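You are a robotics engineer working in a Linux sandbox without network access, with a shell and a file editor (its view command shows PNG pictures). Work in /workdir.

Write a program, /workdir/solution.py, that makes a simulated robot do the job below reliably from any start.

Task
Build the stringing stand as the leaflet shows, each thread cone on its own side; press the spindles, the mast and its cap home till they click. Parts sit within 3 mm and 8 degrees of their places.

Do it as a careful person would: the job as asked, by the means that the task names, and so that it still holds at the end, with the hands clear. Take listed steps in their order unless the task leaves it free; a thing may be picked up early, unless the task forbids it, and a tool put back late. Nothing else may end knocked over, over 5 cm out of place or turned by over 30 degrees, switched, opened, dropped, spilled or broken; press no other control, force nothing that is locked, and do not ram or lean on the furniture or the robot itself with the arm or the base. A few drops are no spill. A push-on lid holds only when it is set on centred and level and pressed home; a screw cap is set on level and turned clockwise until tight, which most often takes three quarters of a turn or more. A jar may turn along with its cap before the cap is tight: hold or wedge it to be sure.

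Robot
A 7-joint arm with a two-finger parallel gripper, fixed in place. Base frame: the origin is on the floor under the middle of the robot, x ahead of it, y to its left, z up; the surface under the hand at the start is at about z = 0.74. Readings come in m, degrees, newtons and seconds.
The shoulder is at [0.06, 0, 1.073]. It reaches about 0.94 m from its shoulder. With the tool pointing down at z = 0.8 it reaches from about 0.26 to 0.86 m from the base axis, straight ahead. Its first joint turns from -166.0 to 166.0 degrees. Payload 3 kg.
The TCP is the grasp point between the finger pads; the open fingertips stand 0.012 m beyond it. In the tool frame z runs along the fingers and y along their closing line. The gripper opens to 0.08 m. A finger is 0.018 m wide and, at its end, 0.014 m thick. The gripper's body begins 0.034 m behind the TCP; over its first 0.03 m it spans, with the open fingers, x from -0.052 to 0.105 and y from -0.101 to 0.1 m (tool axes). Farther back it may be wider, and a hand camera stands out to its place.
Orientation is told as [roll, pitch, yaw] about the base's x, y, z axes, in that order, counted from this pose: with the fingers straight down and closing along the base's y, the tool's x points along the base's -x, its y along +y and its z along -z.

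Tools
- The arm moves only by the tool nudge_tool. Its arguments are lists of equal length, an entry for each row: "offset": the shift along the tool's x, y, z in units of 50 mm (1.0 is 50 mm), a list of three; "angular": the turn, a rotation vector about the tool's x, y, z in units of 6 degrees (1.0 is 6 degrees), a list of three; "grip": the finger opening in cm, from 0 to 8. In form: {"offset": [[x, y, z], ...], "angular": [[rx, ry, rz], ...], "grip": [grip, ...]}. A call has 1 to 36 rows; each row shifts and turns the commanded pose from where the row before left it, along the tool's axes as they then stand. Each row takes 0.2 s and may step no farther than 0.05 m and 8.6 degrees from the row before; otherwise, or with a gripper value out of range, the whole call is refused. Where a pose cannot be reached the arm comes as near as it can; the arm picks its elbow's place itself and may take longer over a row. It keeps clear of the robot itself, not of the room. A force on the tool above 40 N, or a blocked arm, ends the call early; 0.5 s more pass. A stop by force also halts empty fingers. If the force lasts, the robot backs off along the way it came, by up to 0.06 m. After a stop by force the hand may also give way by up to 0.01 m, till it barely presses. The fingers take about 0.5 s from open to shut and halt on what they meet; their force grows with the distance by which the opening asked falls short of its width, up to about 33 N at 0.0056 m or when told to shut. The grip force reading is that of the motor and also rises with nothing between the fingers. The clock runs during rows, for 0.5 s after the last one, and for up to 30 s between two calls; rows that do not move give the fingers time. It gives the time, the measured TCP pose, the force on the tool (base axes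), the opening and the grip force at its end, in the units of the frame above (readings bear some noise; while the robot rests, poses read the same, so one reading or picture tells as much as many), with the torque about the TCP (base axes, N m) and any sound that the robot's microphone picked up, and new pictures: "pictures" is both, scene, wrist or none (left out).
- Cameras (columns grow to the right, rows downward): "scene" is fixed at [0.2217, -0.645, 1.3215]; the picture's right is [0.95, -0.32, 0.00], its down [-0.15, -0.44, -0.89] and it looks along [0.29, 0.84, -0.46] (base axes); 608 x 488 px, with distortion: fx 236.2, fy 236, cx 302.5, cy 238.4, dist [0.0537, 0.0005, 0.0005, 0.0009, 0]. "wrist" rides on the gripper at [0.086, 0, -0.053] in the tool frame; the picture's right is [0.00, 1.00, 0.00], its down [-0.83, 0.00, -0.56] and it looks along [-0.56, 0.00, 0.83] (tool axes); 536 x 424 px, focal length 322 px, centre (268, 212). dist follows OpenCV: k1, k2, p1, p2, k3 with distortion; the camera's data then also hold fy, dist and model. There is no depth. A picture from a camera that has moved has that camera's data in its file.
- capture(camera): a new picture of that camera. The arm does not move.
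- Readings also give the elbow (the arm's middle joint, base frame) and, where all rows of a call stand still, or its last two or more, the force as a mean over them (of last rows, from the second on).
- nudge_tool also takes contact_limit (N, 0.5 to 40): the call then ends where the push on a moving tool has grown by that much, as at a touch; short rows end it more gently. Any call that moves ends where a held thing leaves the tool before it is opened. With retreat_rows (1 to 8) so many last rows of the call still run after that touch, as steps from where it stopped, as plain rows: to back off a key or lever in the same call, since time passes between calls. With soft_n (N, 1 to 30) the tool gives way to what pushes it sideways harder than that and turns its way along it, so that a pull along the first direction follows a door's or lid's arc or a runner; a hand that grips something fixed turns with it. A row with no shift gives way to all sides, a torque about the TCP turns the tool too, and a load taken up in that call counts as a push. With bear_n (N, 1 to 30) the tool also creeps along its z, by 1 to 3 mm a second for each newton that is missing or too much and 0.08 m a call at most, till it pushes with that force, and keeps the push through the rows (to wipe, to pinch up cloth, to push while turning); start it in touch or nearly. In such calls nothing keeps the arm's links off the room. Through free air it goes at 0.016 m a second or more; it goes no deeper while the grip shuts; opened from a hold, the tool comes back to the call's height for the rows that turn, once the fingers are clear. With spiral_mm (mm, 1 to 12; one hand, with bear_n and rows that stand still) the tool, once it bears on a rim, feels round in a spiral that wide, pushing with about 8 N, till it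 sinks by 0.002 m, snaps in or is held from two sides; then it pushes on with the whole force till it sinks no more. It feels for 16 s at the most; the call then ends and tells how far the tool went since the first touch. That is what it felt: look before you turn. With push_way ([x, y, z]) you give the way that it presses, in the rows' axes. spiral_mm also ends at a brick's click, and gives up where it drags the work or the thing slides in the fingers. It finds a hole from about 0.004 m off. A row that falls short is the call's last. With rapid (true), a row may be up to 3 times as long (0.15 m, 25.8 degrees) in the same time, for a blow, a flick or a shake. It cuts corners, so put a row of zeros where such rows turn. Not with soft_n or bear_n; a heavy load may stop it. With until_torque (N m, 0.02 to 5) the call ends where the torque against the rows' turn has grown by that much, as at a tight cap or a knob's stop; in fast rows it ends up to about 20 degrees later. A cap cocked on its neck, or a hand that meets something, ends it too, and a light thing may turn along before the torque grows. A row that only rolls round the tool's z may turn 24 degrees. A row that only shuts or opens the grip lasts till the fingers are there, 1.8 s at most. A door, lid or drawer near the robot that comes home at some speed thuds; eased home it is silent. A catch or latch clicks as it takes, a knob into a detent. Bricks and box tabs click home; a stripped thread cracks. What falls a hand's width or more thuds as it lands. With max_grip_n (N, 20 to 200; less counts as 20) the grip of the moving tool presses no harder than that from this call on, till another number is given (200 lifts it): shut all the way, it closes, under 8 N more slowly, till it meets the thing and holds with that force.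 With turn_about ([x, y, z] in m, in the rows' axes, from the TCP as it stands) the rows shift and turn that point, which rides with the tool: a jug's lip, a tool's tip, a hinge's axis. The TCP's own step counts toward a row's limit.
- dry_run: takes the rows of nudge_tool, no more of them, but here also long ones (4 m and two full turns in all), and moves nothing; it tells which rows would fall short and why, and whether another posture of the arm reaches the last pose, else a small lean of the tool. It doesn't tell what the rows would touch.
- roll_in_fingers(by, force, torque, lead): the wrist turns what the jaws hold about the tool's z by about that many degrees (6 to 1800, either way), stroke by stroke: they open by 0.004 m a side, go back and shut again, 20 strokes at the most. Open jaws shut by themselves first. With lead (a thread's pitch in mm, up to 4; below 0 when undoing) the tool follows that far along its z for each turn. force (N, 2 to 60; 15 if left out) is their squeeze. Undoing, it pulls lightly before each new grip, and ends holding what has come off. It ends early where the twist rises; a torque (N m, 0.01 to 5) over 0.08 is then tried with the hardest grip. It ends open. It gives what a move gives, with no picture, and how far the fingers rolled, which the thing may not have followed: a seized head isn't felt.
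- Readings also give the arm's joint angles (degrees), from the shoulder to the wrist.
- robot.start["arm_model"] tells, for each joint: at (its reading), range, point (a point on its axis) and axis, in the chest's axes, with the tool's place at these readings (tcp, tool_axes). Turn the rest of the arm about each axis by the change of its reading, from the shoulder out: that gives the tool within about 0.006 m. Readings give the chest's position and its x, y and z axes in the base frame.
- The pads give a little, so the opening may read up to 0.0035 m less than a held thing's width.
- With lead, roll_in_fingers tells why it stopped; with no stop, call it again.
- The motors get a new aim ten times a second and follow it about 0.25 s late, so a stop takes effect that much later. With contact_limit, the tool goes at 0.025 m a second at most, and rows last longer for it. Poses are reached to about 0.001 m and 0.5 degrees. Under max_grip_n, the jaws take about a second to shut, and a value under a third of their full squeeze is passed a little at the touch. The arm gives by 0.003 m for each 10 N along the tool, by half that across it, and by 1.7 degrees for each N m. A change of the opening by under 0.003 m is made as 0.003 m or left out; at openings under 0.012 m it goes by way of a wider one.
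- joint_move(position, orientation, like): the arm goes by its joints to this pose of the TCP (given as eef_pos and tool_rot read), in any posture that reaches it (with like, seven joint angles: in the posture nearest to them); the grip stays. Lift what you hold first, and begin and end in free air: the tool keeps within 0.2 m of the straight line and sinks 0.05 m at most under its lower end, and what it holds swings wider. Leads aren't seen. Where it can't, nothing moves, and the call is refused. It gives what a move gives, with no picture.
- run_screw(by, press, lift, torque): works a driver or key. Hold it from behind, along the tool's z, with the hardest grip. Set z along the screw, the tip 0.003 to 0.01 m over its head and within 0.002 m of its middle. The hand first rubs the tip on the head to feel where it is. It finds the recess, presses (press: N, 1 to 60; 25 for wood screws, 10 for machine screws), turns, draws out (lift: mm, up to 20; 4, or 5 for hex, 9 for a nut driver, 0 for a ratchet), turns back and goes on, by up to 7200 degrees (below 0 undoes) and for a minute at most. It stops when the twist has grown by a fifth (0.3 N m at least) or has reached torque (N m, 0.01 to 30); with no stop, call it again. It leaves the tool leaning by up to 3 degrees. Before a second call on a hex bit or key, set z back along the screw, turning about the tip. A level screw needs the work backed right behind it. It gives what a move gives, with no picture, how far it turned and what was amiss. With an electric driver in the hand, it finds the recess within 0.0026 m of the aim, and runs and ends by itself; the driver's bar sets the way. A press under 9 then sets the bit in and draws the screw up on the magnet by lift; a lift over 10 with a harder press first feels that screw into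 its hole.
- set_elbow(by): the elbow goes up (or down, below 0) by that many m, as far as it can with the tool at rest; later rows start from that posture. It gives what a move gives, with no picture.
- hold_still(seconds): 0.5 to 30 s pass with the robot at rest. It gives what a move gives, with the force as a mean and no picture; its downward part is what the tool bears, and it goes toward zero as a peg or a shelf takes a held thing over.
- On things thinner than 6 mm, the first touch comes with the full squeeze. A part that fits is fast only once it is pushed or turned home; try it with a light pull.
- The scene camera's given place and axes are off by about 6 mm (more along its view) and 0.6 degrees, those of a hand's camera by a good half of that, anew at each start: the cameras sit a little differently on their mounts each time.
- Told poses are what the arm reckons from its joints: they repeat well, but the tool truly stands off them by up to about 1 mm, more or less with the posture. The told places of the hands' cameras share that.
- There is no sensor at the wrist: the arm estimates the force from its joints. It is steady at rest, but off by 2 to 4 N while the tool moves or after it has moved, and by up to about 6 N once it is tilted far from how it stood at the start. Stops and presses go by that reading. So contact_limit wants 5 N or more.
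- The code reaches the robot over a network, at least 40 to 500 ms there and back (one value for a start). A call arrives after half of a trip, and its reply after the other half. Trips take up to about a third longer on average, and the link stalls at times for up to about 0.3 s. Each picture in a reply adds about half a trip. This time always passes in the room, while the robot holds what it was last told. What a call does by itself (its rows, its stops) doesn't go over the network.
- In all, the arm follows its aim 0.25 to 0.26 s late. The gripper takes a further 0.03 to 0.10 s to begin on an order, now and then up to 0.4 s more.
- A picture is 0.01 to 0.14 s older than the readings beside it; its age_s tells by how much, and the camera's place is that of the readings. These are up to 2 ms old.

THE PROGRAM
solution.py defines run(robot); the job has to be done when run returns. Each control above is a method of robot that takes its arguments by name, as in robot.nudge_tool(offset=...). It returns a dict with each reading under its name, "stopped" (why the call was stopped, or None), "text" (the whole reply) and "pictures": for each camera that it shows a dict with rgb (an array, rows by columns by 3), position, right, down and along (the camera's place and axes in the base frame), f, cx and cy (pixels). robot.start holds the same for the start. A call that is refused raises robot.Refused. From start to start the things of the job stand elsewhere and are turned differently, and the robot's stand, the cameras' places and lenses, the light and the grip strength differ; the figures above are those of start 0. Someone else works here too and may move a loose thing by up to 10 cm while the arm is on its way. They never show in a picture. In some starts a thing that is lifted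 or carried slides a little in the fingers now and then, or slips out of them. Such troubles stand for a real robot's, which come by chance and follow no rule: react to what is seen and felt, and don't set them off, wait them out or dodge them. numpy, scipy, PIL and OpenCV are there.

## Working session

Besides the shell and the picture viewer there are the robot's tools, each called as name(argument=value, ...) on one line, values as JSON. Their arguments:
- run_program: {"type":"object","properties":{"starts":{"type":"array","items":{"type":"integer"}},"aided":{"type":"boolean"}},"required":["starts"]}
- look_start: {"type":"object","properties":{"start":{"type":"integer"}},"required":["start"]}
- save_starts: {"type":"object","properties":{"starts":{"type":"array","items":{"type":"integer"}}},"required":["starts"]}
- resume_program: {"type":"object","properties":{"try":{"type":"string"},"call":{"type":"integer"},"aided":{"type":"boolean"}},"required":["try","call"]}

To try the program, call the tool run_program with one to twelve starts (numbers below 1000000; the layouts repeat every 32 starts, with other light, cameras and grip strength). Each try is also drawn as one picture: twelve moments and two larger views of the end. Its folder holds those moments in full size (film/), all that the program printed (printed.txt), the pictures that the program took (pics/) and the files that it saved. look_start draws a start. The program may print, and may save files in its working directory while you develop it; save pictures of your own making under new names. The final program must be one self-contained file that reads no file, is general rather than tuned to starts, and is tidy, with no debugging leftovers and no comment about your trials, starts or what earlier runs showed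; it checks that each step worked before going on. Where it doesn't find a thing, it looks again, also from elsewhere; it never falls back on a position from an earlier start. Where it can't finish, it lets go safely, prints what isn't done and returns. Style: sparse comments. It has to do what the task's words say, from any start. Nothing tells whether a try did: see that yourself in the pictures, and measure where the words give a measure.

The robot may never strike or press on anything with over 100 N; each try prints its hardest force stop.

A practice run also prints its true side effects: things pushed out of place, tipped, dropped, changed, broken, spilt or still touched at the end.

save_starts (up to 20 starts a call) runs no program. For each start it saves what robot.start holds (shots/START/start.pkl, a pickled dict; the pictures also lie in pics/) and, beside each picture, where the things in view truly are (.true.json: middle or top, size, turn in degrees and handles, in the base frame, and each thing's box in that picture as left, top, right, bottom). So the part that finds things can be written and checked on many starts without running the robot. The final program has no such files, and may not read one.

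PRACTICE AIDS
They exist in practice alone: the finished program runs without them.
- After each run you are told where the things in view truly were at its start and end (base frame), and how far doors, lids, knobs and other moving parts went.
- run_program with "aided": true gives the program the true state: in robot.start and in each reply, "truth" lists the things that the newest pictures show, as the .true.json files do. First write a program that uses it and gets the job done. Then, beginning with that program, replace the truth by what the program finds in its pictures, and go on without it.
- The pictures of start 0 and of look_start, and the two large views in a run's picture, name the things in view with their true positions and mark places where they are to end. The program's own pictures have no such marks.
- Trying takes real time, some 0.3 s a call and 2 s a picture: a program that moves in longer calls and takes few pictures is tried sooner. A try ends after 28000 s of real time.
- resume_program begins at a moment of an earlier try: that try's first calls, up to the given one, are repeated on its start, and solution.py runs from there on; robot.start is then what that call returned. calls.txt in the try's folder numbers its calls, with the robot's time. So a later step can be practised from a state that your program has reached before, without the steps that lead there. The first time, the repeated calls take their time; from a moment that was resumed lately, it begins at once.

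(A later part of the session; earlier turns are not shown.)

```bash
cd /workdir; cut -c1-190 runs/016_start0/log.txt | head -330
```

```text
> survey 
  > find_base 
    > travel (0.3461 0.4101 1.1500 y55.1 p15.0)
      #1 t3.1 x11 [0.3467, 0.4103, 1.1496] [-0.1, 15.1, 55.2] F[0.3, -1.7, -0.1] w0.08 j5=-0.1 
    locate (view2) base () -> (0.3565 [0.5304 0.4318 0.7400 y35.2 t0.0])
  < [0.5304 0.4318 0.7400 y35.2 t0.0]
  > travel (0.5224 0.1287 1.1500 y15.6 p15.0)
    #3 t10.2 x10 [0.5212, 0.1279, 1.1502] [0.3, 15.0, 15.5] F[-0.2, -1.1, 0.4] w0.08 j5=-0.9 
  > travel (0.2277 0.4498 1.1500 y69.6 p15.0)
    #5 t14.6 x12 [0.2279, 0.4495, 1.1483] [-0.3, 15.2, 69.4] F[1.8, 0.3, 0.5] w0.08 j5=0.6 
  > travel (0.4136 0.3246 1.1500 y42.6 p15.0)
    #7 t17.2 x7 [0.4137, 0.3253, 1.1491] [0.3, 15.2, 42.6] F[-0.1, -0.6, 0.6] w0.08 j5=0.3 
  > travel (0.5157 0.4183 1.0500 y42.6 p20.0)
    #9 t19.5 x5 [0.5161, 0.4189, 1.0505] [-0.2, 19.9, 42.6] F[0.0, -1.5, 1.8] w0.08 j5=-0.5 
  > travel (0.5304 0.4318 1.0500 y127.6 p20.0)
    #11 t23.3 x13 [0.5299, 0.4319, 1.0509] [0.2, 20.0, 127.8] F[0.8, 0.8, 0.7] w0.08 j5=-24.3 
  > travel (0.5599 0.4589 1.0500 y207.6 p12.0)
    #13 t27.1 x13 [0.5598, 0.4589, 1.0496] [-0.2, 12.4, -152.6] F[1.3, -0.8, 0.6] w0.08 j5=-13.6 
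  calibrate (view8 view10 view12 view14) [0.5319 0.4295 0.7400 y35.4 t0.0] -> 0.6687
  locate (view4 view6 view8) leaflet () -> (0.5986 [0.7566 0.4293 0.7400 y-46.2 t0.0])
  locate (view4 view6 view8) base -> (0.5424 [0.5314 0.4285 0.7400 y34.7 t0.0])
  locate (view4 view6 view8) lime -> (0.4837 [0.4171 0.5543 0.7400 y0.0 t0.0])
  locate (view4 view6 view8) violet -> (0.5136 [0.4666 0.6793 0.7400 y-0.0 t0.0])
  locate (view4 view6 view8) arm -> (0.5277 [0.6980 0.0928 0.7400 y115.5 t0.0])
  locate (view4 view6 view8) seat -> (0.5191 [0.2676 0.3632 0.7400 y0.0 t0.0])
  locate (view4 view6 view8) seat -> (0.5161 [0.4225 0.2399 0.7400 y0.0 t0.0])
  locate (view4 view6 view8) block -> (0.3875 [0.7287 0.2887 0.7400 y153.4 t0.0])
  fill_block (view4 view6 view8) block[0.7287 0.2887 0.7400 y153.4 t0.0] -> None
  locate (view4 view6 view8) cap -> (0.6084 [0.6074 0.2492 0.7400 y-0.0 t0.0])
  locate (view4 view6 view8) cup -> (0.4237 [0.2155 0.6147 0.7400 y-0.0 t0.0])
  take_stock (view4 view6 view8) -> None
  lime_side (view4 view6 view8) -> -16.78
> mount spindle for the lime cone
  > choose spindle for the lime cone
  < (spindle[0.6795 0.3132 0.7530 y-26.6 t0.0] (0.6795 0.3132 0.8320 y110.8 p15.0) (0.4624 0.4051 0.8300 y63.2 p15.0))
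  > review spindle[0.6795 0.3132 0.7530 y-26.6 t0.0]
    > travel (0.6259 0.2862 1.1300 y26.8 p15.0)
      #15 t61.3 x27 [0.6264, 0.286, 1.1311] [-0.1, 15.1, 26.6] F[0.0, -0.6, 1.1] w0.08 j5=1.9 
    check view16 leaflet[0.7566 0.4293 0.7400 y-46.2 t0.0] -> True
    check view16 base[0.5314 0.4285 0.7400 y34.7 t0.0] -> True
    check view16 lime[0.4171 0.5543 0.7400 y0.0 t0.0] -> None
    check view16 violet[0.4666 0.6793 0.7400 y-0.0 t0.0] -> None
    check view16 arm[0.6980 0.0928 0.7400 y115.5 t0.0] -> True
    check view16 seat[0.2676 0.3632 0.7400 y0.0 t0.0] -> None
    check view16 seat[0.4225 0.2399 0.7400 y0.0 t0.0] -> None
    check view16 block[0.7287 0.2887 0.7400 y-26.6 t0.0] -> True
    check view16 cap[0.6074 0.2492 0.7400 y-0.0 t0.0] -> True
    check view16 cup[0.2155 0.6147 0.7400 y-0.0 t0.0] -> None
  > choose spindle for the lime cone
  < (spindle[0.6801 0.3132 0.7530 y-26.7 t0.0] (0.6801 0.3132 0.8320 y110.8 p15.0) (0.4620 0.4045 0.8300 y63.2 p15.0))
  > pick spindle[0.6801 0.3132 0.7530 y-26.7 t0.0] (0.6801 0.3132 0.8320 y110.8 p15.0)
    #17 t65.5 x2 [0.6264, 0.2862, 1.1311] [-0.1, 15.1, 26.8] F[0.1, -0.6, 1.0] w0.0351 j5=1.8 
    > travel (0.6801 0.3132 0.8892 y110.8 p15.0)
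      #18 t69.1 x13 [0.6802, 0.3132, 0.8884] [-0.3, 15.3, 110.7] F[0.6, -0.4, 0.7] w0.0351 j5=-20.0 
    check view19 block[0.7292 0.2885 0.7400 y-26.7 t0.0] -> True
    fit_upright view19 spindle[0.6797 0.3130 0.7530 y-26.6 t0.0] [0.6797 0.3130 0.7530 y-26.6 t0.0] -> (0.6144 [0.6798 0.3129 0.7530 y-26.6 t0.0])
    #20 t70.8 x2 [0.6795, 0.3123, 0.8746] [0.1, 14.9, 110.7] F[1.2, -1.1, 1.8] w0.0351 j5=-19.8 
    #21 t71.7 x1 [0.6798, 0.3132, 0.8748] [0.1, 14.9, 110.7] F[1.3, -1.5, 1.3] w0.0351 j5=-19.8 
    #22 t72.6 x1 [0.6794, 0.3129, 0.8733] [0.1, 14.9, 111.3] F[1.6, -1.5, 1.3] w0.0351 j5=-20.0 
    #23 t73.6 x1 [0.6806, 0.3129, 0.8748] [0.1, 14.9, 110.7] F[1.0, -1.1, 1.2] w0.0351 j5=-19.8 
    #24 t76.3 x10 [0.6793, 0.3124, 0.8324] [-0.3, 15.2, 110.7] F[1.4, -0.3, 0.7] w0.0351 j5=-21.1 
    #25 t77.3 x1 [0.6802, 0.3133, 0.8317] [0.1, 14.9, 110.7] F[1.5, -0.5, 0.6] w0.0351 j5=-20.7 
    #26 t78.2 x1 [0.6793, 0.3121, 0.8319] [0.1, 14.9, 110.8] F[1.2, -0.2, 1.0] w0.0351 j5=-20.8 
    #27 t79.2 x1 [0.68, 0.3136, 0.8321] [0.1, 14.9, 111.2] F[1.2, -0.6, 1.0] w0.0351 j5=-20.9 
    #28 t80.1 x1 [0.6797, 0.3126, 0.8319] [-0.3, 15.2, 110.7] F[1.5, -0.4, 1.0] w0.0351 j5=-21.2 
    #29 t81.7 x2 [0.6797, 0.3126, 0.8319] [-0.3, 15.2, 110.6] F[1.3, -0.1, 1.0] w0.0122 j5=-21.1 
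    #30 t83.4 x5 [0.6799, 0.3132, 0.8625] [-0.3, 15.2, 110.6] F[1.6, 0.0, 0.0] w0.0122 j5=-20.7 
  > travel (0.4620 0.4045 0.8750 y63.2 p15.0)
    #31 t86.8 x13 [0.4618, 0.4039, 0.8742] [-0.2, 15.1, 63.2] F[1.0, -0.3, -0.5] w0.0122 j5=-7.2 
  > insert spindle[0.4619 0.4043 0.7953 y-74.1 t0.1] spindle for the lime cone 63.18
    > sight spindle[0.4619 0.4043 0.7953 y-74.1 t0.1] spindle for the lime cone
      fit_held view32 spindle[0.4619 0.4043 0.7953 y-74.1 t0.1] -> (0.6889 [-0.0205 0.0012 0.0764 y-43.5 t165.0])
      fit_base view32 -> (0.5512 [0.5313 0.4290 0.7395 y34.8 t0.0])
    < [0.4624 0.4055 0.7510 y34.8 t0.0]
    #33 t88.6 x3 [0.4639, 0.4052, 0.8489] [0.3, 15.1, 63.3] F[1.5, -0.3, -0.1] w0.0122 j5=-7.2 
    #34 t89.6 x1 [0.4628, 0.4051, 0.8474] [-0.2, 15.1, 63.2] F[1.7, -0.2, 0.0] w0.0122 j5=-7.6 
    #35 t90.5 x1 [0.4639, 0.4045, 0.8487] [-0.2, 15.0, 63.1] F[1.4, 0.0, -0.7] w0.0122 j5=-7.6 
    #36 t91.5 x1 [0.464, 0.4048, 0.8476] [0.3, 15.1, 63.3] F[1.5, -0.3, -0.8] w0.0122 j5=-7.2 
    > sight spindle[0.4625 0.4054 0.7685 y-74.2 t0.2] spindle for the lime cone
      fit_held view37 spindle[0.4625 0.4054 0.7685 y-74.2 t0.2] -> (0.6737 [-0.0202 0.0011 0.0762 y-43.3 t165.0])
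      fit_base view37 -> (0.5534 [0.5314 0.4288 0.7399 y34.9 t0.0])
    < [0.4625 0.4052 0.7510 y34.9 t0.0]
    #38 t93.8 x6 [0.4632, 0.4048, 0.8389] [0.3, 15.1, 63.3] F[1.9, -0.6, -0.3] w0.0122 j5=-7.4 
    #39 t95.2 x3 [0.4634, 0.4051, 0.8325] [0.3, 15.1, 63.3] F[1.8, 0.6, 0.7] w0.0122 j5=-7.5 
  > press 
    #40 t96.1 x1 [0.4633, 0.4051, 0.831] [0.3, 15.1, 63.3] F[1.5, 0.0, 0.9] w0.0122 j5=-7.5 
    #41 t97.1 x1 [0.4635, 0.4052, 0.8308] [0.3, 15.2, 63.3] F[0.9, -0.7, 5.4] w0.0122 j5=-7.5 
    #42 t98.0 x1 [0.4637, 0.4054, 0.8308] [0.4, 15.3, 63.3] F[0.3, -1.3, 7.8] w0.0122 j5=-7.5 
    #43 t99.0 x1 [0.4638, 0.4054, 0.8307] [0.4, 15.3, 63.3] F[-0.5, -2.0, 10.1] w0.0122 j5=-7.5 
    #44 t99.9 x1 [0.4639, 0.4053, 0.8308] [0.4, 15.4, 63.3] F[-1.1, -2.8, 14.6] w0.0122 j5=-7.5 
    #45 t100.8 x1 [0.4635, 0.4051, 0.83] [0.2, 15.0, 63.2] F[-4.0, -4.8, 15.2] w0.0122 j5=-7.6  heard: snap
  #46 t101.8 x1 [0.4634, 0.405, 0.83] [0.2, 14.9, 63.2] F[-0.2, -0.9, 5.4] w0.0122 j5=-7.7 
  #47 t104.0 x2 [0.4633, 0.4049, 0.83] [0.1, 14.8, 63.2] F[1.7, 0.7, 0.6] w0.0252 j5=-7.7 
  #48 t105.9 x6 [0.4634, 0.4052, 0.885] [0.1, 14.8, 63.2] F[1.4, -0.1, 0.1] w0.0252 j5=-7.1 
> mount spindle for the violet cone
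  > choose spindle for the violet cone
  < (spindle[0.7289 0.2884 0.7530 y-26.6 t0.0] (0.7289 0.2884 0.8320 y101.3 p20.0) (0.5774 0.4852 0.8300 y97.2 p20.0))
  > review spindle[0.7289 0.2884 0.7530 y-26.6 t0.0]
    > travel (0.6661 0.2613 1.1300 y23.3 p15.0)
      #49 t109.5 x11 [0.6671, 0.2625, 1.1304] [0.1, 15.3, 23.4] F[0.8, 0.3, 0.1] w0.0252 j5=2.7 
    check view50 leaflet[0.7556 0.4285 0.7400 y-46.2 t0.0] -> True
    check view50 base[0.5314 0.4288 0.7400 y34.9 t0.0] -> True
    check view50 lime[0.4171 0.5543 0.7400 y0.0 t0.0] -> None
    check view50 violet[0.4666 0.6793 0.7400 y-0.0 t0.0] -> None
    check view50 arm[0.6986 0.0925 0.7400 y115.5 t0.0] -> True
    check view50 seat[0.2676 0.3632 0.7400 y0.0 t0.0] -> None
    check view50 seat[0.4225 0.2399 0.7400 y0.0 t0.0] -> None
    check view50 block[0.7289 0.2884 0.7400 y-26.6 t0.0] -> True
    check view50 cap[0.6067 0.2489 0.7400 y-0.0 t0.0] -> True
    check view50 cup[0.2155 0.6147 0.7400 y-0.0 t0.0] -> None
  > choose spindle for the violet cone
  < (spindle[0.7293 0.2884 0.7530 y-26.8 t0.0] (0.7293 0.2884 0.8320 y101.3 p20.0) (0.5770 0.4843 0.8300 y97.1 p20.0))
  > pick spindle[0.7293 0.2884 0.7530 y-26.8 t0.0] (0.7293 0.2884 0.8320 y101.3 p20.0)
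    #51 t111.9 x2 [0.6675, 0.2621, 1.1292] [-0.1, 15.4, 23.4] F[1.0, 0.2, 0.8] w0.0354 j5=2.5 
    > travel (0.7293 0.2884 0.8892 y101.3 p20.0)
      #52 t115.3 x12 [0.7294, 0.2884, 0.8896] [0.1, 19.7, 101.1] F[2.0, -0.9, -0.1] w0.0354 j5=-20.4 
    check view53 block[0.7293 0.2884 0.7400 y-26.8 t0.0] -> True
    fit_upright view53 spindle[0.7288 0.2885 0.7530 y-26.6 t0.0] [0.7288 0.2885 0.7530 y-26.6 t0.0] -> (0.6348 [0.7289 0.2882 0.7530 y-26.6 t0.0])
    #54 t116.9 x2 [0.7292, 0.2887, 0.8737] [-0.4, 20.0, 101.3] F[1.3, -0.9, 1.2] w0.0354 j5=-21.1 
    #55 t117.9 x1 [0.7288, 0.2877, 0.8749] [0.3, 20.1, 101.6] F[1.3, -0.8, 0.7] w0.0354 j5=-20.9 
    #56 t118.8 x1 [0.7287, 0.2877, 0.8738] [0.3, 20.1, 101.6] F[1.2, -0.9, 0.6] w0.0354 j5=-21.0 
    #57 t119.8 x1 [0.7291, 0.2887, 0.8742] [-0.4, 20.0, 101.3] F[1.4, -1.0, 0.3] w0.0354 j5=-21.1 
    #58 t122.5 x10 [0.7292, 0.2883, 0.832] [0.0, 19.7, 101.4] F[-0.3, 0.5, 1.1] w0.0354 j5=-21.3 
    #59 t123.8 x2 [0.7292, 0.2884, 0.8321] [0.0, 19.7, 101.4] F[-0.2, 0.5, 1.2] w0.0122 j5=-21.3 
    #60 t125.6 x5 [0.7289, 0.2882, 0.8625] [0.0, 19.7, 101.5] F[1.8, -0.3, -0.7] w0.0122 j5=-21.1 
  > travel (0.5770 0.4843 0.8750 y97.1 p20.0)
    #61 t129.0 x13 [0.5768, 0.4842, 0.8742] [0.0, 20.4, 97.3] F[1.7, -0.2, 0.7] w0.0122 j5=-20.0 
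  > insert spindle[0.5769 0.4832 0.7951 y-30.7 t0.7] spindle for the violet cone 97.13
    > sight spindle[0.5769 0.4832 0.7951 y-30.7 t0.7] spindle for the violet cone
      fit_held view62 spindle[0.5769 0.4832 0.7951 y-30.7 t0.7] -> (0.6084 [-0.0262 0.0003 0.0748 y-53.6 t160.0])
      fit_base view62 -> (0.6596 [0.5312 0.4282 0.7397 y34.6 t0.0])
    < [0.5774 0.4844 0.7510 y34.6 t0.0]
    #63 t130.8 x3 [0.5774, 0.4859, 0.8472] [-0.2, 20.0, 97.3] F[1.1, 0.2, 0.3] w0.0122 j5=-20.2 
    #64 t131.7 x1 [0.5781, 0.4851, 0.8482] [-0.1, 20.0, 96.8] F[1.0, 0.3, 0.2] w0.0122 j5=-20.0 
    #65 t132.8 x1 [0.5774, 0.4855, 0.848] [0.4, 19.8, 97.2] F[1.4, 0.7, -0.3] w0.0122 j5=-19.8 
    > sight spindle[0.5766 0.4847 0.7687 y-30.9 t0.2] spindle for the violet cone
      fit_held view66 spindle[0.5766 0.4847 0.7687 y-30.9 t0.2] -> (0.6203 [-0.0261 0.0002 0.0740 y-53.5 t160.3])
      fit_base view66 -> (0.6527 [0.5309 0.4283 0.7394 y34.6 t0.0])
    < [0.5772 0.4845 0.7510 y34.6 t0.0]
    #67 t134.2 x1 [0.5766, 0.4843, 0.848] [-0.3, 19.6, 97.2] F[1.1, 0.6, -0.5] w0.0122 j5=-20.2 
    #68 t135.1 x1 [0.5784, 0.4851, 0.8479] [0.2, 19.7, 97.0] F[0.7, 0.8, 0.0] w0.0122 j5=-19.8 
    #69 t136.1 x1 [0.5773, 0.4848, 0.8482] [0.1, 19.6, 97.1] F[1.0, 0.5, 0.2] w0.0122 j5=-19.9 
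    #70 t138.0 x6 [0.5774, 0.4846, 0.8391] [0.1, 19.6, 97.1] F[1.6, 0.6, 0.3] w0.0122 j5=-20.0 
    #71 t139.5 x4 [0.5775, 0.4845, 0.8312] [0.1, 19.7, 97.0] F[1.6, 0.9, 1.2] w0.0122 j5=-20.1 
  > press 
    #72 t140.5 x1 [0.5775, 0.4846, 0.8312] [0.1, 19.7, 97.1] F[1.3, 0.4, 3.8] w0.0122 j5=-20.1 
    #73 t141.4 x1 [0.5776, 0.4847, 0.8311] [0.1, 19.7, 97.1] F[1.1, 0.2, 5.8] w0.0122 j5=-20.1 
    #74 t142.4 x1 [0.5777, 0.4849, 0.8311] [0.1, 19.7, 97.1] F[0.4, -0.7, 9.7] w0.0122 j5=-20.1 
    #75 t143.3 x1 [0.5778, 0.4849, 0.831] [0.0, 19.6, 97.0] F[0.5, -0.1, 10.9] w0.0122 j5=-20.1 
    #76 t144.2 x1 [0.578, 0.485, 0.831] [0.0, 19.6, 97.0] F[0.1, -0.8, 14.2] w0.0122 j5=-20.1 
    #77 t145.2 x1 [0.578, 0.4848, 0.8299] [0.0, 19.7, 97.0] F[0.9, -2.3, 14.5] w0.0122 j5=-20.2  heard: snap
  #78 t146.1 x1 [0.578, 0.4847, 0.8299] [-0.1, 19.6, 97.0] F[2.8, 0.2, 6.4] w0.0122 j5=-20.2 
  #79 t147.9 x2 [0.5781, 0.4847, 0.8298] [0.0, 19.6, 97.0] F[1.2, 0.3, 0.8] w0.0252 j5=-20.2 
  #80 t149.8 x6 [0.5771, 0.4843, 0.8849] [0.0, 19.6, 97.0] F[1.2, 2.1, 0.6] w0.0252 j5=-19.7 
> mount seat for the lime cone
  > choose seat for the lime cone
  < (seat[0.2676 0.3632 0.7400 y0.0 t0.0] (0.2676 0.3632 0.7565 y72.3 p20.0) (0.4619 0.4050 0.8255 y63.2 p20.0))
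  > review seat[0.2676 0.3632 0.7400 y0.0 t0.0]
    > travel (0.2684 0.3646 1.1300 y60.3 p15.0)
      #81 t155.0 x13 [0.2683, 0.3639, 1.1293] [-0.3, 15.1, 60.4] F[1.7, -0.8, 0.2] w0.0252 j5=2.4 
    check view82 leaflet[0.7550 0.4283 0.7400 y-46.2 t0.0] -> True
    check view82 base[0.5309 0.4283 0.7400 y34.6 t0.0] -> True
    check view82 lime[0.4171 0.5543 0.7400 y0.0 t0.0] -> True
    check view82 violet[0.4666 0.6793 0.7400 y-0.0 t0.0] -> True
    check view82 arm[0.6983 0.0925 0.7400 y115.4 t0.0] -> None
    check view82 seat[0.2676 0.3632 0.7400 y0.0 t0.0] -> True
    check view82 seat[0.4225 0.2399 0.7400 y0.0 t0.0] -> True
    check view82 block[0.7288 0.2885 0.7400 y-26.6 t0.0] -> None
    check view82 cap[0.6063 0.2490 0.7400 y0.0 t0.0] -> True
    check view82 cup[0.2155 0.6147 0.7400 y-0.0 t0.0] -> True
  > choose seat for the lime cone
  < (seat[0.4222 0.2400 0.7400 y0.0 t0.0] (0.4222 0.2400 0.7565 y51.5 p20.0) (0.4628 0.4057 0.8255 y63.2 p20.0))
  > pick seat[0.4222 0.2400 0.7400 y0.0 t0.0] (0.4222 0.2400 0.7565 y51.5 p20.0)
    #83 t159.3 x2 [0.2683, 0.364, 1.1289] [-0.3, 15.3, 60.5] F[1.2, -0.2, -0.1] w0.0777 j5=2.4 
    > travel (0.4222 0.2400 0.8135 y51.5 p20.0)
      #84 t162.8 x12 [0.4225, 0.2413, 0.8127] [0.3, 19.7, 51.7] F[0.3, -1.6, 1.5] w0.0777 j5=-6.9 
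    check view85 seat[0.4222 0.2400 0.7400 y0.0 t0.0] -> True
    fit_upright view85 seat[0.4216 0.2404 0.7400 y0.0 t0.0] [0.4216 0.2404 0.7400 y0.0 t0.0] -> (0.5595 [0.4216 0.2404 0.7400 y0.0 t0.0])
    #86 t164.4 x2 [0.4219, 0.2409, 0.7988] [0.1, 20.2, 51.6] F[0.8, -1.7, 2.4] w0.0777 j5=-7.4 
    #87 t165.4 x1 [0.4211, 0.2403, 0.7988] [-0.3, 20.0, 51.1] F[0.3, -1.3, 1.8] w0.0777 j5=-7.6 
    #88 t166.3 x1 [0.4211, 0.2403, 0.798] [0.0, 19.6, 51.8] F[0.3, -1.0, 1.8] w0.0777 j5=-7.6 
    #89 t167.3 x1 [0.4223, 0.2402, 0.7992] [0.3, 20.2, 51.3] F[0.2, -1.2, 1.6] w0.0777 j5=-7.1 
    #90 t170.0 x10 [0.4215, 0.2401, 0.7563] [-0.2, 20.1, 51.7] F[0.1, -0.2, 2.0] w0.0777 j5=-8.4 
    #91 t170.9 x1 [0.4215, 0.2402, 0.7566] [-0.2, 20.1, 51.7] F[0.2, -0.1, 2.1] w0.0777 j5=-8.4 
    #92 t172.3 x2 [0.4211, 0.241, 0.7567] [-0.2, 20.1, 51.2] F[0.1, -0.1, 1.6] w0.0548 j5=-8.2 
    #93 t174.1 x5 [0.4211, 0.2411, 0.7865] [-0.2, 20.1, 51.2] F[0.7, -1.1, 0.4] w0.0548 j5=-7.9 
  > travel (0.4628 0.4057 0.8985 y63.2 p20.0)
    #94 t176.9 x10 [0.4622, 0.4049, 0.8993] [0.4, 19.7, 63.3] F[0.5, -1.0, 0.9] w0.0548 j5=-8.5 
  > insert seat[0.4621 0.4049 0.8826 y11.9 t0.7] seat for the lime cone 63.21
    > sight seat[0.4621 0.4049 0.8826 y11.9 t0.7] seat for the lime cone
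      fit_held view95 seat[0.4621 0.4049 0.8826 y11.9 t0.7] -> (0.4736 [-0.0052 0.0011 0.0160 y-127.1 t159.6])
      fit_base view95 -> (0.5847 [0.5315 0.4289 0.7395 y34.7 t0.0])
      fit_upright view95 spindle[0.4626 0.4054 0.7510 y34.7 t0.0] [0.4626 0.4054 0.7505 y34.7 t0.0] -> (0.7992 [0.4621 0.4051 0.7505 y34.7 t0.0])
    < [0.4621 0.4051 0.7660 y34.7 t0.0]
    #96 t179.0 x4 [0.4629, 0.4047, 0.8718] [-0.2, 20.1, 63.6] F[0.4, -1.8, 1.3] w0.0548 j5=-8.8 
    #97 t180.0 x1 [0.4633, 0.406, 0.8719] [-0.3, 20.7, 63.0] F[0.3, -1.8, 1.7] w0.0548 j5=-8.7 
    #98 t180.9 x1 [0.4642, 0.4044, 0.8716] [0.3, 20.7, 63.2] F[1.1, -2.0, 0.9] w0.0548 j5=-8.4 
    #99 t181.8 x1 [0.4633, 0.4056, 0.8715] [0.3, 20.2, 63.2] F[0.8, -1.7, 0.5] w0.0548 j5=-8.2 
    > sight seat[0.4620 0.4056 0.8547 y11.9 t0.8] seat for the lime cone
      fit_held view100 seat[0.4620 0.4056 0.8547 y11.9 t0.8] -> (0.4794 [-0.0050 0.0012 0.0158 y-127.2 t159.6])
      fit_base view100 -> (0.5706 [0.5311 0.4288 0.7395 y34.8 t0.0])
      fit_upright view100 spindle[0.4622 0.4053 0.7510 y34.8 t0.0] [0.4622 0.4053 0.7505 y34.8 t0.0] -> (0 [0.4619 0.4053 0.7505 y34.8 t0.0])
    < [0.4619 0.4053 0.7660 y34.8 t0.0]
    #101 t184.3 x6 [0.4636, 0.4057, 0.8631] [0.3, 20.2, 63.2] F[0.8, -1.4, 1.0] w0.0548 j5=-8.4 
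    #102 t188.0 x15 [0.4632, 0.4052, 0.8267] [0.3, 20.2, 63.2] F[1.3, -1.5, 0.6] w0.0548 j5=-9.0 
  #103 t189.4 x2 [0.4627, 0.4053, 0.8265] [-0.2, 20.1, 63.1] F[1.5, -1.4, 0.7] w0.0679 j5=-9.3 
  #104 t191.3 x6 [0.4625, 0.4047, 0.8831] [-0.2, 20.1, 63.1] F[1.2, -0.9, -1.2] w0.0679 j5=-8.7 
> mount seat for the violet cone
  > choose seat for the violet cone
  < (seat[0.2674 0.3630 0.7400 y0.0 t0.0] (0.2674 0.3630 0.7565 y72.3 p20.0) (0.5772 0.4851 0.8255 y97.2 p20.0))
  > review seat[0.2674 0.3630 0.7400 y0.0 t0.0]
    > travel (0.2683 0.3647 1.1300 y60.3 p15.0)
      #105 t195.0 x10 [0.2689, 0.3643, 1.1311] [0.0, 14.7, 60.6] F[1.3, -0.1, 0.2] w0.0679 j5=2.6 
    check view106 leaflet[0.7575 0.4295 0.7400 y-46.2 t0.0] -> None
    check view106 base[0.5311 0.4288 0.7400 y34.8 t0.0] -> True
    check view106 lime[0.4170 0.5545 0.7400 y0.0 t0.0] -> True
    check view106 violet[0.4663 0.6787 0.7400 y-0.0 t0.0] -> True
    check view106 arm[0.6983 0.0925 0.7400 y115.4 t0.0] -> None
    check view106 seat[0.2674 0.3630 0.7400 y0.0 t0.0] -> True
    check view106 block[0.7288 0.2885 0.7400 y-26.6 t0.0] -> None
    check view106 cap[0.6072 0.2495 0.7400 y-0.0 t0.0] -> True
    check view106 cup[0.2155 0.6151 0.7400 y-0.0 t0.0] -> True
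  > choose seat for the violet cone
  < (seat[0.2672 0.3628 0.7400 y0.0 t0.0] (0.2672 0.3628 0.7565 y72.3 p20.0) (0.5783 0.4855 0.8255 y97.1 p20.0))
  > pick seat[0.2672 0.3628 0.7400 y0.0 t0.0] (0.2672 0.3628 0.7565 y72.3 p20.0)
    #107 t198.1 x2 [0.2694, 0.3646, 1.131] [0.0, 14.9, 60.1] F[1.8, 0.0, 0.3] w0.0777 j5=2.7 
    > travel (0.2672 0.3628 0.8135 y72.3 p20.0)
      #108 t201.0 x10 [0.2651, 0.3627, 0.8137] [0.3, 20.1, 72.4] F[0.2, -0.4, 2.2] w0.0777 j5=-9.5 
    check view109 seat[0.2672 0.3628 0.7400 y0.0 t0.0] -> True
    fit_upright view109 seat[0.2672 0.3636 0.7400 y0.0 t0.0] [0.2672 0.3636 0.7400 y0.0 t0.0] -> (0.6174 [0.2672 0.3636 0.7400 y0.0 t0.0])
    #110 t202.6 x2 [0.2679, 0.3634, 0.798] [0.3, 20.1, 72.4] F[-0.1, -0.4, 1.5] w0.0777 j5=-10.5 
    #111 t203.6 x1 [0.2667, 0.3639, 0.7988] [-0.3, 20.1, 72.3] F[-0.1, -0.7, 0.8] w0.0777 j5=-10.9 
    #112 t204.5 x1 [0.2678, 0.3631, 0.7979] [-0.2, 19.6, 72.3] F[-0.3, -0.6, 0.8] w0.0777 j5=-11.0 
    #113 t205.4 x1 [0.2669, 0.3635, 0.7991] [0.3, 20.1, 72.4] F[0.1, 0.2, 0.6] w0.0777 j5=-10.4 
    #114 t208.2 x10 [0.2674, 0.3638, 0.7563] [-0.2, 20.2, 72.3] F[-0.3, 0.5, 1.1] w0.0777 j5=-13.5 
    #115 t209.5 x2 [0.2674, 0.3637, 0.7563] [-0.2, 20.2, 72.3] F[-0.4, 0.4, 1.3] w0.0548 j5=-13.5 
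    #116 t211.3 x5 [0.2673, 0.3637, 0.7855] [-0.2, 20.2, 72.2] F[1.4, -0.1, 0.5] w0.0548 j5=-11.9 
  > travel (0.5783 0.4855 0.8985 y97.1 p20.0)
    #117 t215.2 x15 [0.5793, 0.4853, 0.9] [-0.1, 19.9, 97.0] F[1.5, 0.0, 1.3] w0.0548 j5=-19.9 
  > insert seat[0.5793 0.4852 0.8837 y24.7 t0.3] seat for the violet cone 97.13
    > sight seat[0.5793 0.4852 0.8837 y24.7 t0.3] seat for the violet cone
      fit_held view118 seat[0.5793 0.4852 0.8837 y24.7 t0.3] -> (0.4951 [-0.0056 0.0017 0.0164 y-106.7 t159.7])
      fit_base view118 -> (0.6131 [0.5311 0.4283 0.7403 y34.6 t0.0])
      fit_upright view118 spindle[0.5774 0.4845 0.7510 y34.6 t0.0] [0.5774 0.4845 0.7513 y34.6 t0.0] -> (0.8232 [0.5773 0.4844 0.7513 y34.6 t0.0])
    < [0.5773 0.4844 0.7660 y34.6 t0.0]
    #119 t217.3 x4 [0.5776, 0.4852, 0.8725] [0.2, 20.4, 97.0] F[1.2, -0.5, 1.3] w0.0548 j5=-20.3 
    #120 t218.3 x1 [0.579, 0.4852, 0.872] [-0.1, 19.9, 97.4] F[1.6, -0.6, 0.9] w0.0548 j5=-20.4 
    > sight seat[0.5774 0.4846 0.8547 y25.1 t0.5] seat for the violet cone
      fit_held view121 seat[0.5774 0.4846 0.8547 y25.1 t0.5] -> (0.4993 [-0.0060 0.0009 0.0160 y-106.7 t159.4])
      fit_base view121 -> (0.6234 [0.5312 0.4282 0.7404 y34.6 t0.0])
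      fit_upright view121 spindle[0.5775 0.4843 0.7510 y34.6 t0.0] [0.5775 0.4843 0.7514 y34.6 t0.0] -> (0.7477 [0.5773 0.4842 0.7514 y34.6 t0.0])
    < [0.5773 0.4842 0.7660 y34.6 t0.0]
    #122 t219.8 x1 [0.5778, 0.4843, 0.8716] [0.0, 20.8, 96.9] F[1.3, -1.1, 0.7] w0.0548 j5=-20.5 
    #123 t220.9 x1 [0.5789, 0.4841, 0.8724] [0.1, 20.8, 97.4] F[1.2, -1.4, 0.4] w0.0548 j5=-20.7 
    #124 t221.8 x1 [0.5783, 0.4846, 0.8716] [-0.2, 20.3, 96.9] F[1.5, -1.1, 0.4] w0.0548 j5=-20.5 
    #125 t222.8 x1 [0.5782, 0.4841, 0.8721] [0.1, 20.8, 96.9] F[1.2, -0.7, 0.1] w0.0548 j5=-20.6 
    #126 t224.7 x6 [0.5779, 0.4842, 0.8633] [0.1, 20.8, 96.9] F[1.2, -0.3, 0.2] w0.0548 j5=-20.7 
    #127 t228.4 x15 [0.578, 0.4849, 0.8261] [0.1, 20.8, 96.9] F[1.1, 0.0, 0.9] w0.0548 j5=-21.1 
  #128 t229.8 x2 [0.578, 0.4849, 0.8261] [0.1, 20.8, 97.3] F[1.5, 0.3, 1.3] w0.0679 j5=-21.2 
  #129 t231.7 x6 [0.5773, 0.4841, 0.883] [0.1, 20.8, 97.3] F[1.8, -0.4, -0.6] w0.0679 j5=-20.7 
> mount lime cone
  > choose lime cone
  < (lime[0.4170 0.5545 0.7400 y0.0 t0.0] (0.4170 0.5545 0.8310 y75.2 p15.0) (0.4622 0.4049 0.8670 y63.2 p15.0))
  > review lime[0.4170 0.5545 0.7400 y0.0 t0.0]
    > travel (0.3845 0.5040 1.1300 y57.2 p15.0)
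      #130 t235.3 x10 [0.3851, 0.5042, 1.1291] [-0.2, 14.9, 56.9] F[0.6, -0.2, 0.4] w0.0679 j5=-2.6 
    check view131 leaflet[0.7575 0.4295 0.7400 y-46.2 t0.0] -> True
    check view131 base[0.5312 0.4282 0.7400 y34.6 t0.0] -> True
    check view131 lime[0.4170 0.5545 0.7400 y0.0 t0.0] -> True
    check view131 violet[0.4663 0.6787 0.7400 y-0.0 t0.0] -> True
    check view131 arm[0.6983 0.0925 0.7400 y115.4 t0.0] -> None
    check view131 block[0.7288 0.2885 0.7400 y-26.6 t0.0] -> None
    check view131 cap[0.6072 0.2493 0.7400 y-0.0 t0.0] -> True
    check view131 cup[0.2153 0.6152 0.7400 y-0.0 t0.0] -> True
  > choose lime cone
  < (lime[0.4175 0.5547 0.7400 y0.0 t0.0] (0.4175 0.5547 0.8310 y75.2 p15.0) (0.4626 0.4048 0.8670 y63.2 p15.0))
  > pick lime[0.4175 0.5547 0.7400 y0.0 t0.0] (0.4175 0.5547 0.8310 y75.2 p15.0)
    #132 t238.1 x2 [0.3852, 0.5041, 1.1303] [-0.1, 14.9, 57.1] F[0.3, -0.1, 0.9] w0.0679 j5=-2.6 
    > travel (0.4175 0.5547 0.8920 y75.2 p15.0)
      #133 t240.4 x7 [0.4163, 0.555, 0.891] [0.4, 15.2, 75.2] F[0.5, -0.3, -0.1] w0.0679 j5=-10.0 
    check view134 lime[0.4175 0.5547 0.7400 y0.0 t0.0] -> True
    fit_upright view134 lime[0.4174 0.5545 0.7400 y0.0 t0.0] [0.4174 0.5545 0.7400 y0.0 t0.0] -> (0.5027 [0.4174 0.5545 0.7400 y0.0 t0.0])
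    #135 t242.0 x2 [0.4181, 0.5545, 0.8779] [-0.3, 14.6, 75.5] F[1.2, 0.0, 1.4] w0.0679 j5=-10.8 
    #136 t243.0 x1 [0.4169, 0.554, 0.8772] [-0.2, 15.1, 75.0] F[1.4, 0.2, 0.7] w0.0679 j5=-10.7 
    #137 t243.9 x1 [0.4176, 0.5548, 0.8767] [0.3, 15.1, 75.1] F[1.2, -0.3, 0.4] w0.0679 j5=-10.3 
    #138 t244.8 x1 [0.4176, 0.5548, 0.8769] [-0.2, 15.2, 75.0] F[1.4, -0.3, 0.4] w0.0679 j5=-10.7 
    #139 t247.8 x11 [0.4177, 0.5545, 0.831] [0.1, 14.9, 75.5] F[1.0, -1.5, 1.2] w0.0679 j5=-11.3 
    #140 t249.1 x2 [0.4178, 0.5545, 0.8313] [0.2, 14.9, 75.5] F[1.3, -1.6, 1.1] w0.0461 j5=-11.2 
    #141 t250.9 x5 [0.4176, 0.5552, 0.8613] [0.2, 14.9, 75.5] F[0.8, 0.2, -1.2] w0.0461 j5=-10.9 
  > travel (0.4626 0.4048 0.9730 y63.2 p15.0)
    #142 t253.7 x10 [0.4623, 0.404, 0.9733] [0.0, 14.8, 63.1] F[-0.2, -0.3, 1.0] w0.0461 j5=-6.4 
  > insert lime[0.4626 0.4039 0.8820 y-12.3 t0.2] lime cone 63.15
    > sight lime[0.4626 0.4039 0.8820 y-12.3 t0.2] lime cone
      fit_held view143 lime[0.4626 0.4039 0.8820 y-12.3 t0.2] -> (0.5066 [-0.0225 0.0011 0.0869 y-104.2 t164.6])
      fit_base view143 -> (0.5592 [0.5312 0.4288 0.7397 y34.6 t0.0])
      fit_upright view143 spindle[0.4622 0.4055 0.7510 y34.6 t0.0] [0.4622 0.4055 0.7507 y34.6 t0.0] -> (0 [0.4622 0.4055 0.7507 y34.6 t0.0])
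    < [0.4622 0.4055 0.7760 y34.6 t0.0]
    #144 t255.8 x4 [0.4638, 0.4069, 0.9443] [0.0, 15.3, 63.1] F[1.1, -0.3, 0.3] w0.0461 j5=-7.1 
    #145 t256.8 x1 [0.4634, 0.4056, 0.9449] [-0.1, 15.9, 63.1] F[0.9, -0.7, -0.2] w0.0461 j5=-7.2 
    #146 t257.7 x1 [0.4649, 0.4063, 0.9446] [0.0, 15.3, 63.1] F[0.7, -0.4, -0.2] w0.0461 j5=-7.1 
    #147 t258.7 x1 [0.4634, 0.4069, 0.9452] [0.0, 15.3, 63.1] F[0.9, -0.5, -0.3] w0.0461 j5=-7.1 
    > sight lime[0.4619 0.4063 0.8554 y-12.2 t0.3] lime cone
      fit_held view148 lime[0.4619 0.4063 0.8554 y-12.2 t0.3] -> (0.5713 [-0.0228 0.0006 0.0871 y-104.2 t164.4])
      fit_base view148 -> (0.5458 [0.5314 0.4289 0.7398 y34.6 t0.0])
      fit_upright view148 spindle[0.4624 0.4056 0.7510 y34.6 t0.0] [0.4624 0.4056 0.7508 y34.6 t0.0] -> (0 [0.4624 0.4056 0.7508 y34.6 t0.0])
    < [0.4624 0.4056 0.7760 y34.6 t0.0]
    #149 t261.2 x6 [0.4636, 0.4064, 0.9361] [0.0, 15.3, 63.1] F[0.2, -0.8, 0.4] w0.0461 j5=-7.2 
    #150 t267.7 x29 [0.4632, 0.4061, 0.8684] [0.1, 15.3, 63.2] F[0.5, -2.3, 2.2] w0.0461 j5=-7.4 
    #151 t268.9 x2 [0.4631, 0.4059, 0.8702] [0.0, 15.3, 63.1] F[0.2, -2.0, -1.4] w0.0461 j5=-7.5 
    > sight lime[0.4621 0.4053 0.7802 y-12.1 t0.5] lime cone
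      fit_held view152 lime[0.4621 0.4053 0.7802 y-12.1 t0.5] -> (0.5417 [-0.0232 0.0012 0.0872 y-104.2 t164.3])
      fit_base view152 -> (0.578 [0.5312 0.4291 0.7396 y34.8 t0.0])
      fit_upright view152 spindle[0.4622 0.4056 0.7510 y34.8 t0.0] [0.4622 0.4056 0.7506 y34.8 t0.0] -> (0 [0.4622 0.4056 0.7506 y34.8 t0.0])
    < [0.4622 0.4056 0.7760 y34.8 t0.0]
    #153 t270.4 x1 [0.4632, 0.4059, 0.8699] [-0.1, 15.8, 63.1] F[0.0, -1.9, -1.7] w0.0461 j5=-7.6 
    #154 t271.4 x1 [0.4644, 0.4065, 0.8705] [-0.1, 15.8, 63.1] F[-0.2, -1.6, -2.1] w0.0461 j5=-7.6 
    #155 t272.4 x1 [0.4639, 0.406, 0.8704] [0.5, 15.4, 63.3] F[0.0, -1.5, -1.9] w0.0461 j5=-7.1 
    #156 t274.6 x6 [0.4639, 0.406, 0.8684] [0.5, 15.3, 63.3] F[0.0, -1.4, -0.4] w0.0461 j5=-7.1 stopped in row 6: the force on the tool changed by as much as was asked; the commanded pos
    #157 t275.7 x2 [0.4636, 0.406, 0.8711] [0.5, 15.4, 63.3] F[0.5, -1.5, -2.0] w0.0461 j5=-7.1 
    > sight lime[0.4615 0.4062 0.7809 y-12.0 t0.3] lime cone
      fit_held view158 lime[0.4615 0.4062 0.7809 y-12.0 t0.3] -> (0.528 [-0.0232 0.0007 0.0871 y-104.3 t164.3])
      fit_base view158 -> (0.5781 [0.5313 0.4288 0.7398 y34.8 t0.0])
      fit_upright view158 spindle[0.4624 0.4053 0.7510 y34.8 t0.0] [0.4624 0.4053 0.7508 y34.8 t0.0] -> (0 [0.4624 0.4053 0.7508 y34.8 t0.0])
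    < [0.4624 0.4053 0.7760 y34.8 t0.0]
    #159 t278.6 x6 [0.4638, 0.406, 0.8685] [0.5, 15.3, 63.3] F[0.5, -1.6, -0.3] w0.0461 j5=-7.1 stopped in row 6: the force on the tool changed by as much as was asked; the commanded pos
    #160 t279.7 x2 [0.4637, 0.4059, 0.871] [0.5, 15.4, 63.3] F[0.5, -1.4, -2.2] w0.0461 j5=-7.1 
    > sight lime[0.4620 0.4059 0.7808 y-11.9 t0.3] lime cone
      fit_held view161 lime[0.4620 0.4059 0.7808 y-11.9 t0.3] -> (0.5551 [-0.0231 0.0009 0.0870 y-104.4 t164.3])
      fit_base view161 -> (0.5783 [0.5313 0.4289 0.7397 y34.8 t0.0])
      fit_upright view161 spindle[0.4624 0.4054 0.7510 y34.8 t0.0] [0.4624 0.4054 0.7507 y34.8 t0.0] -> (0 [0.4624 0.4054 0.7507 y34.8 t0.0])
```

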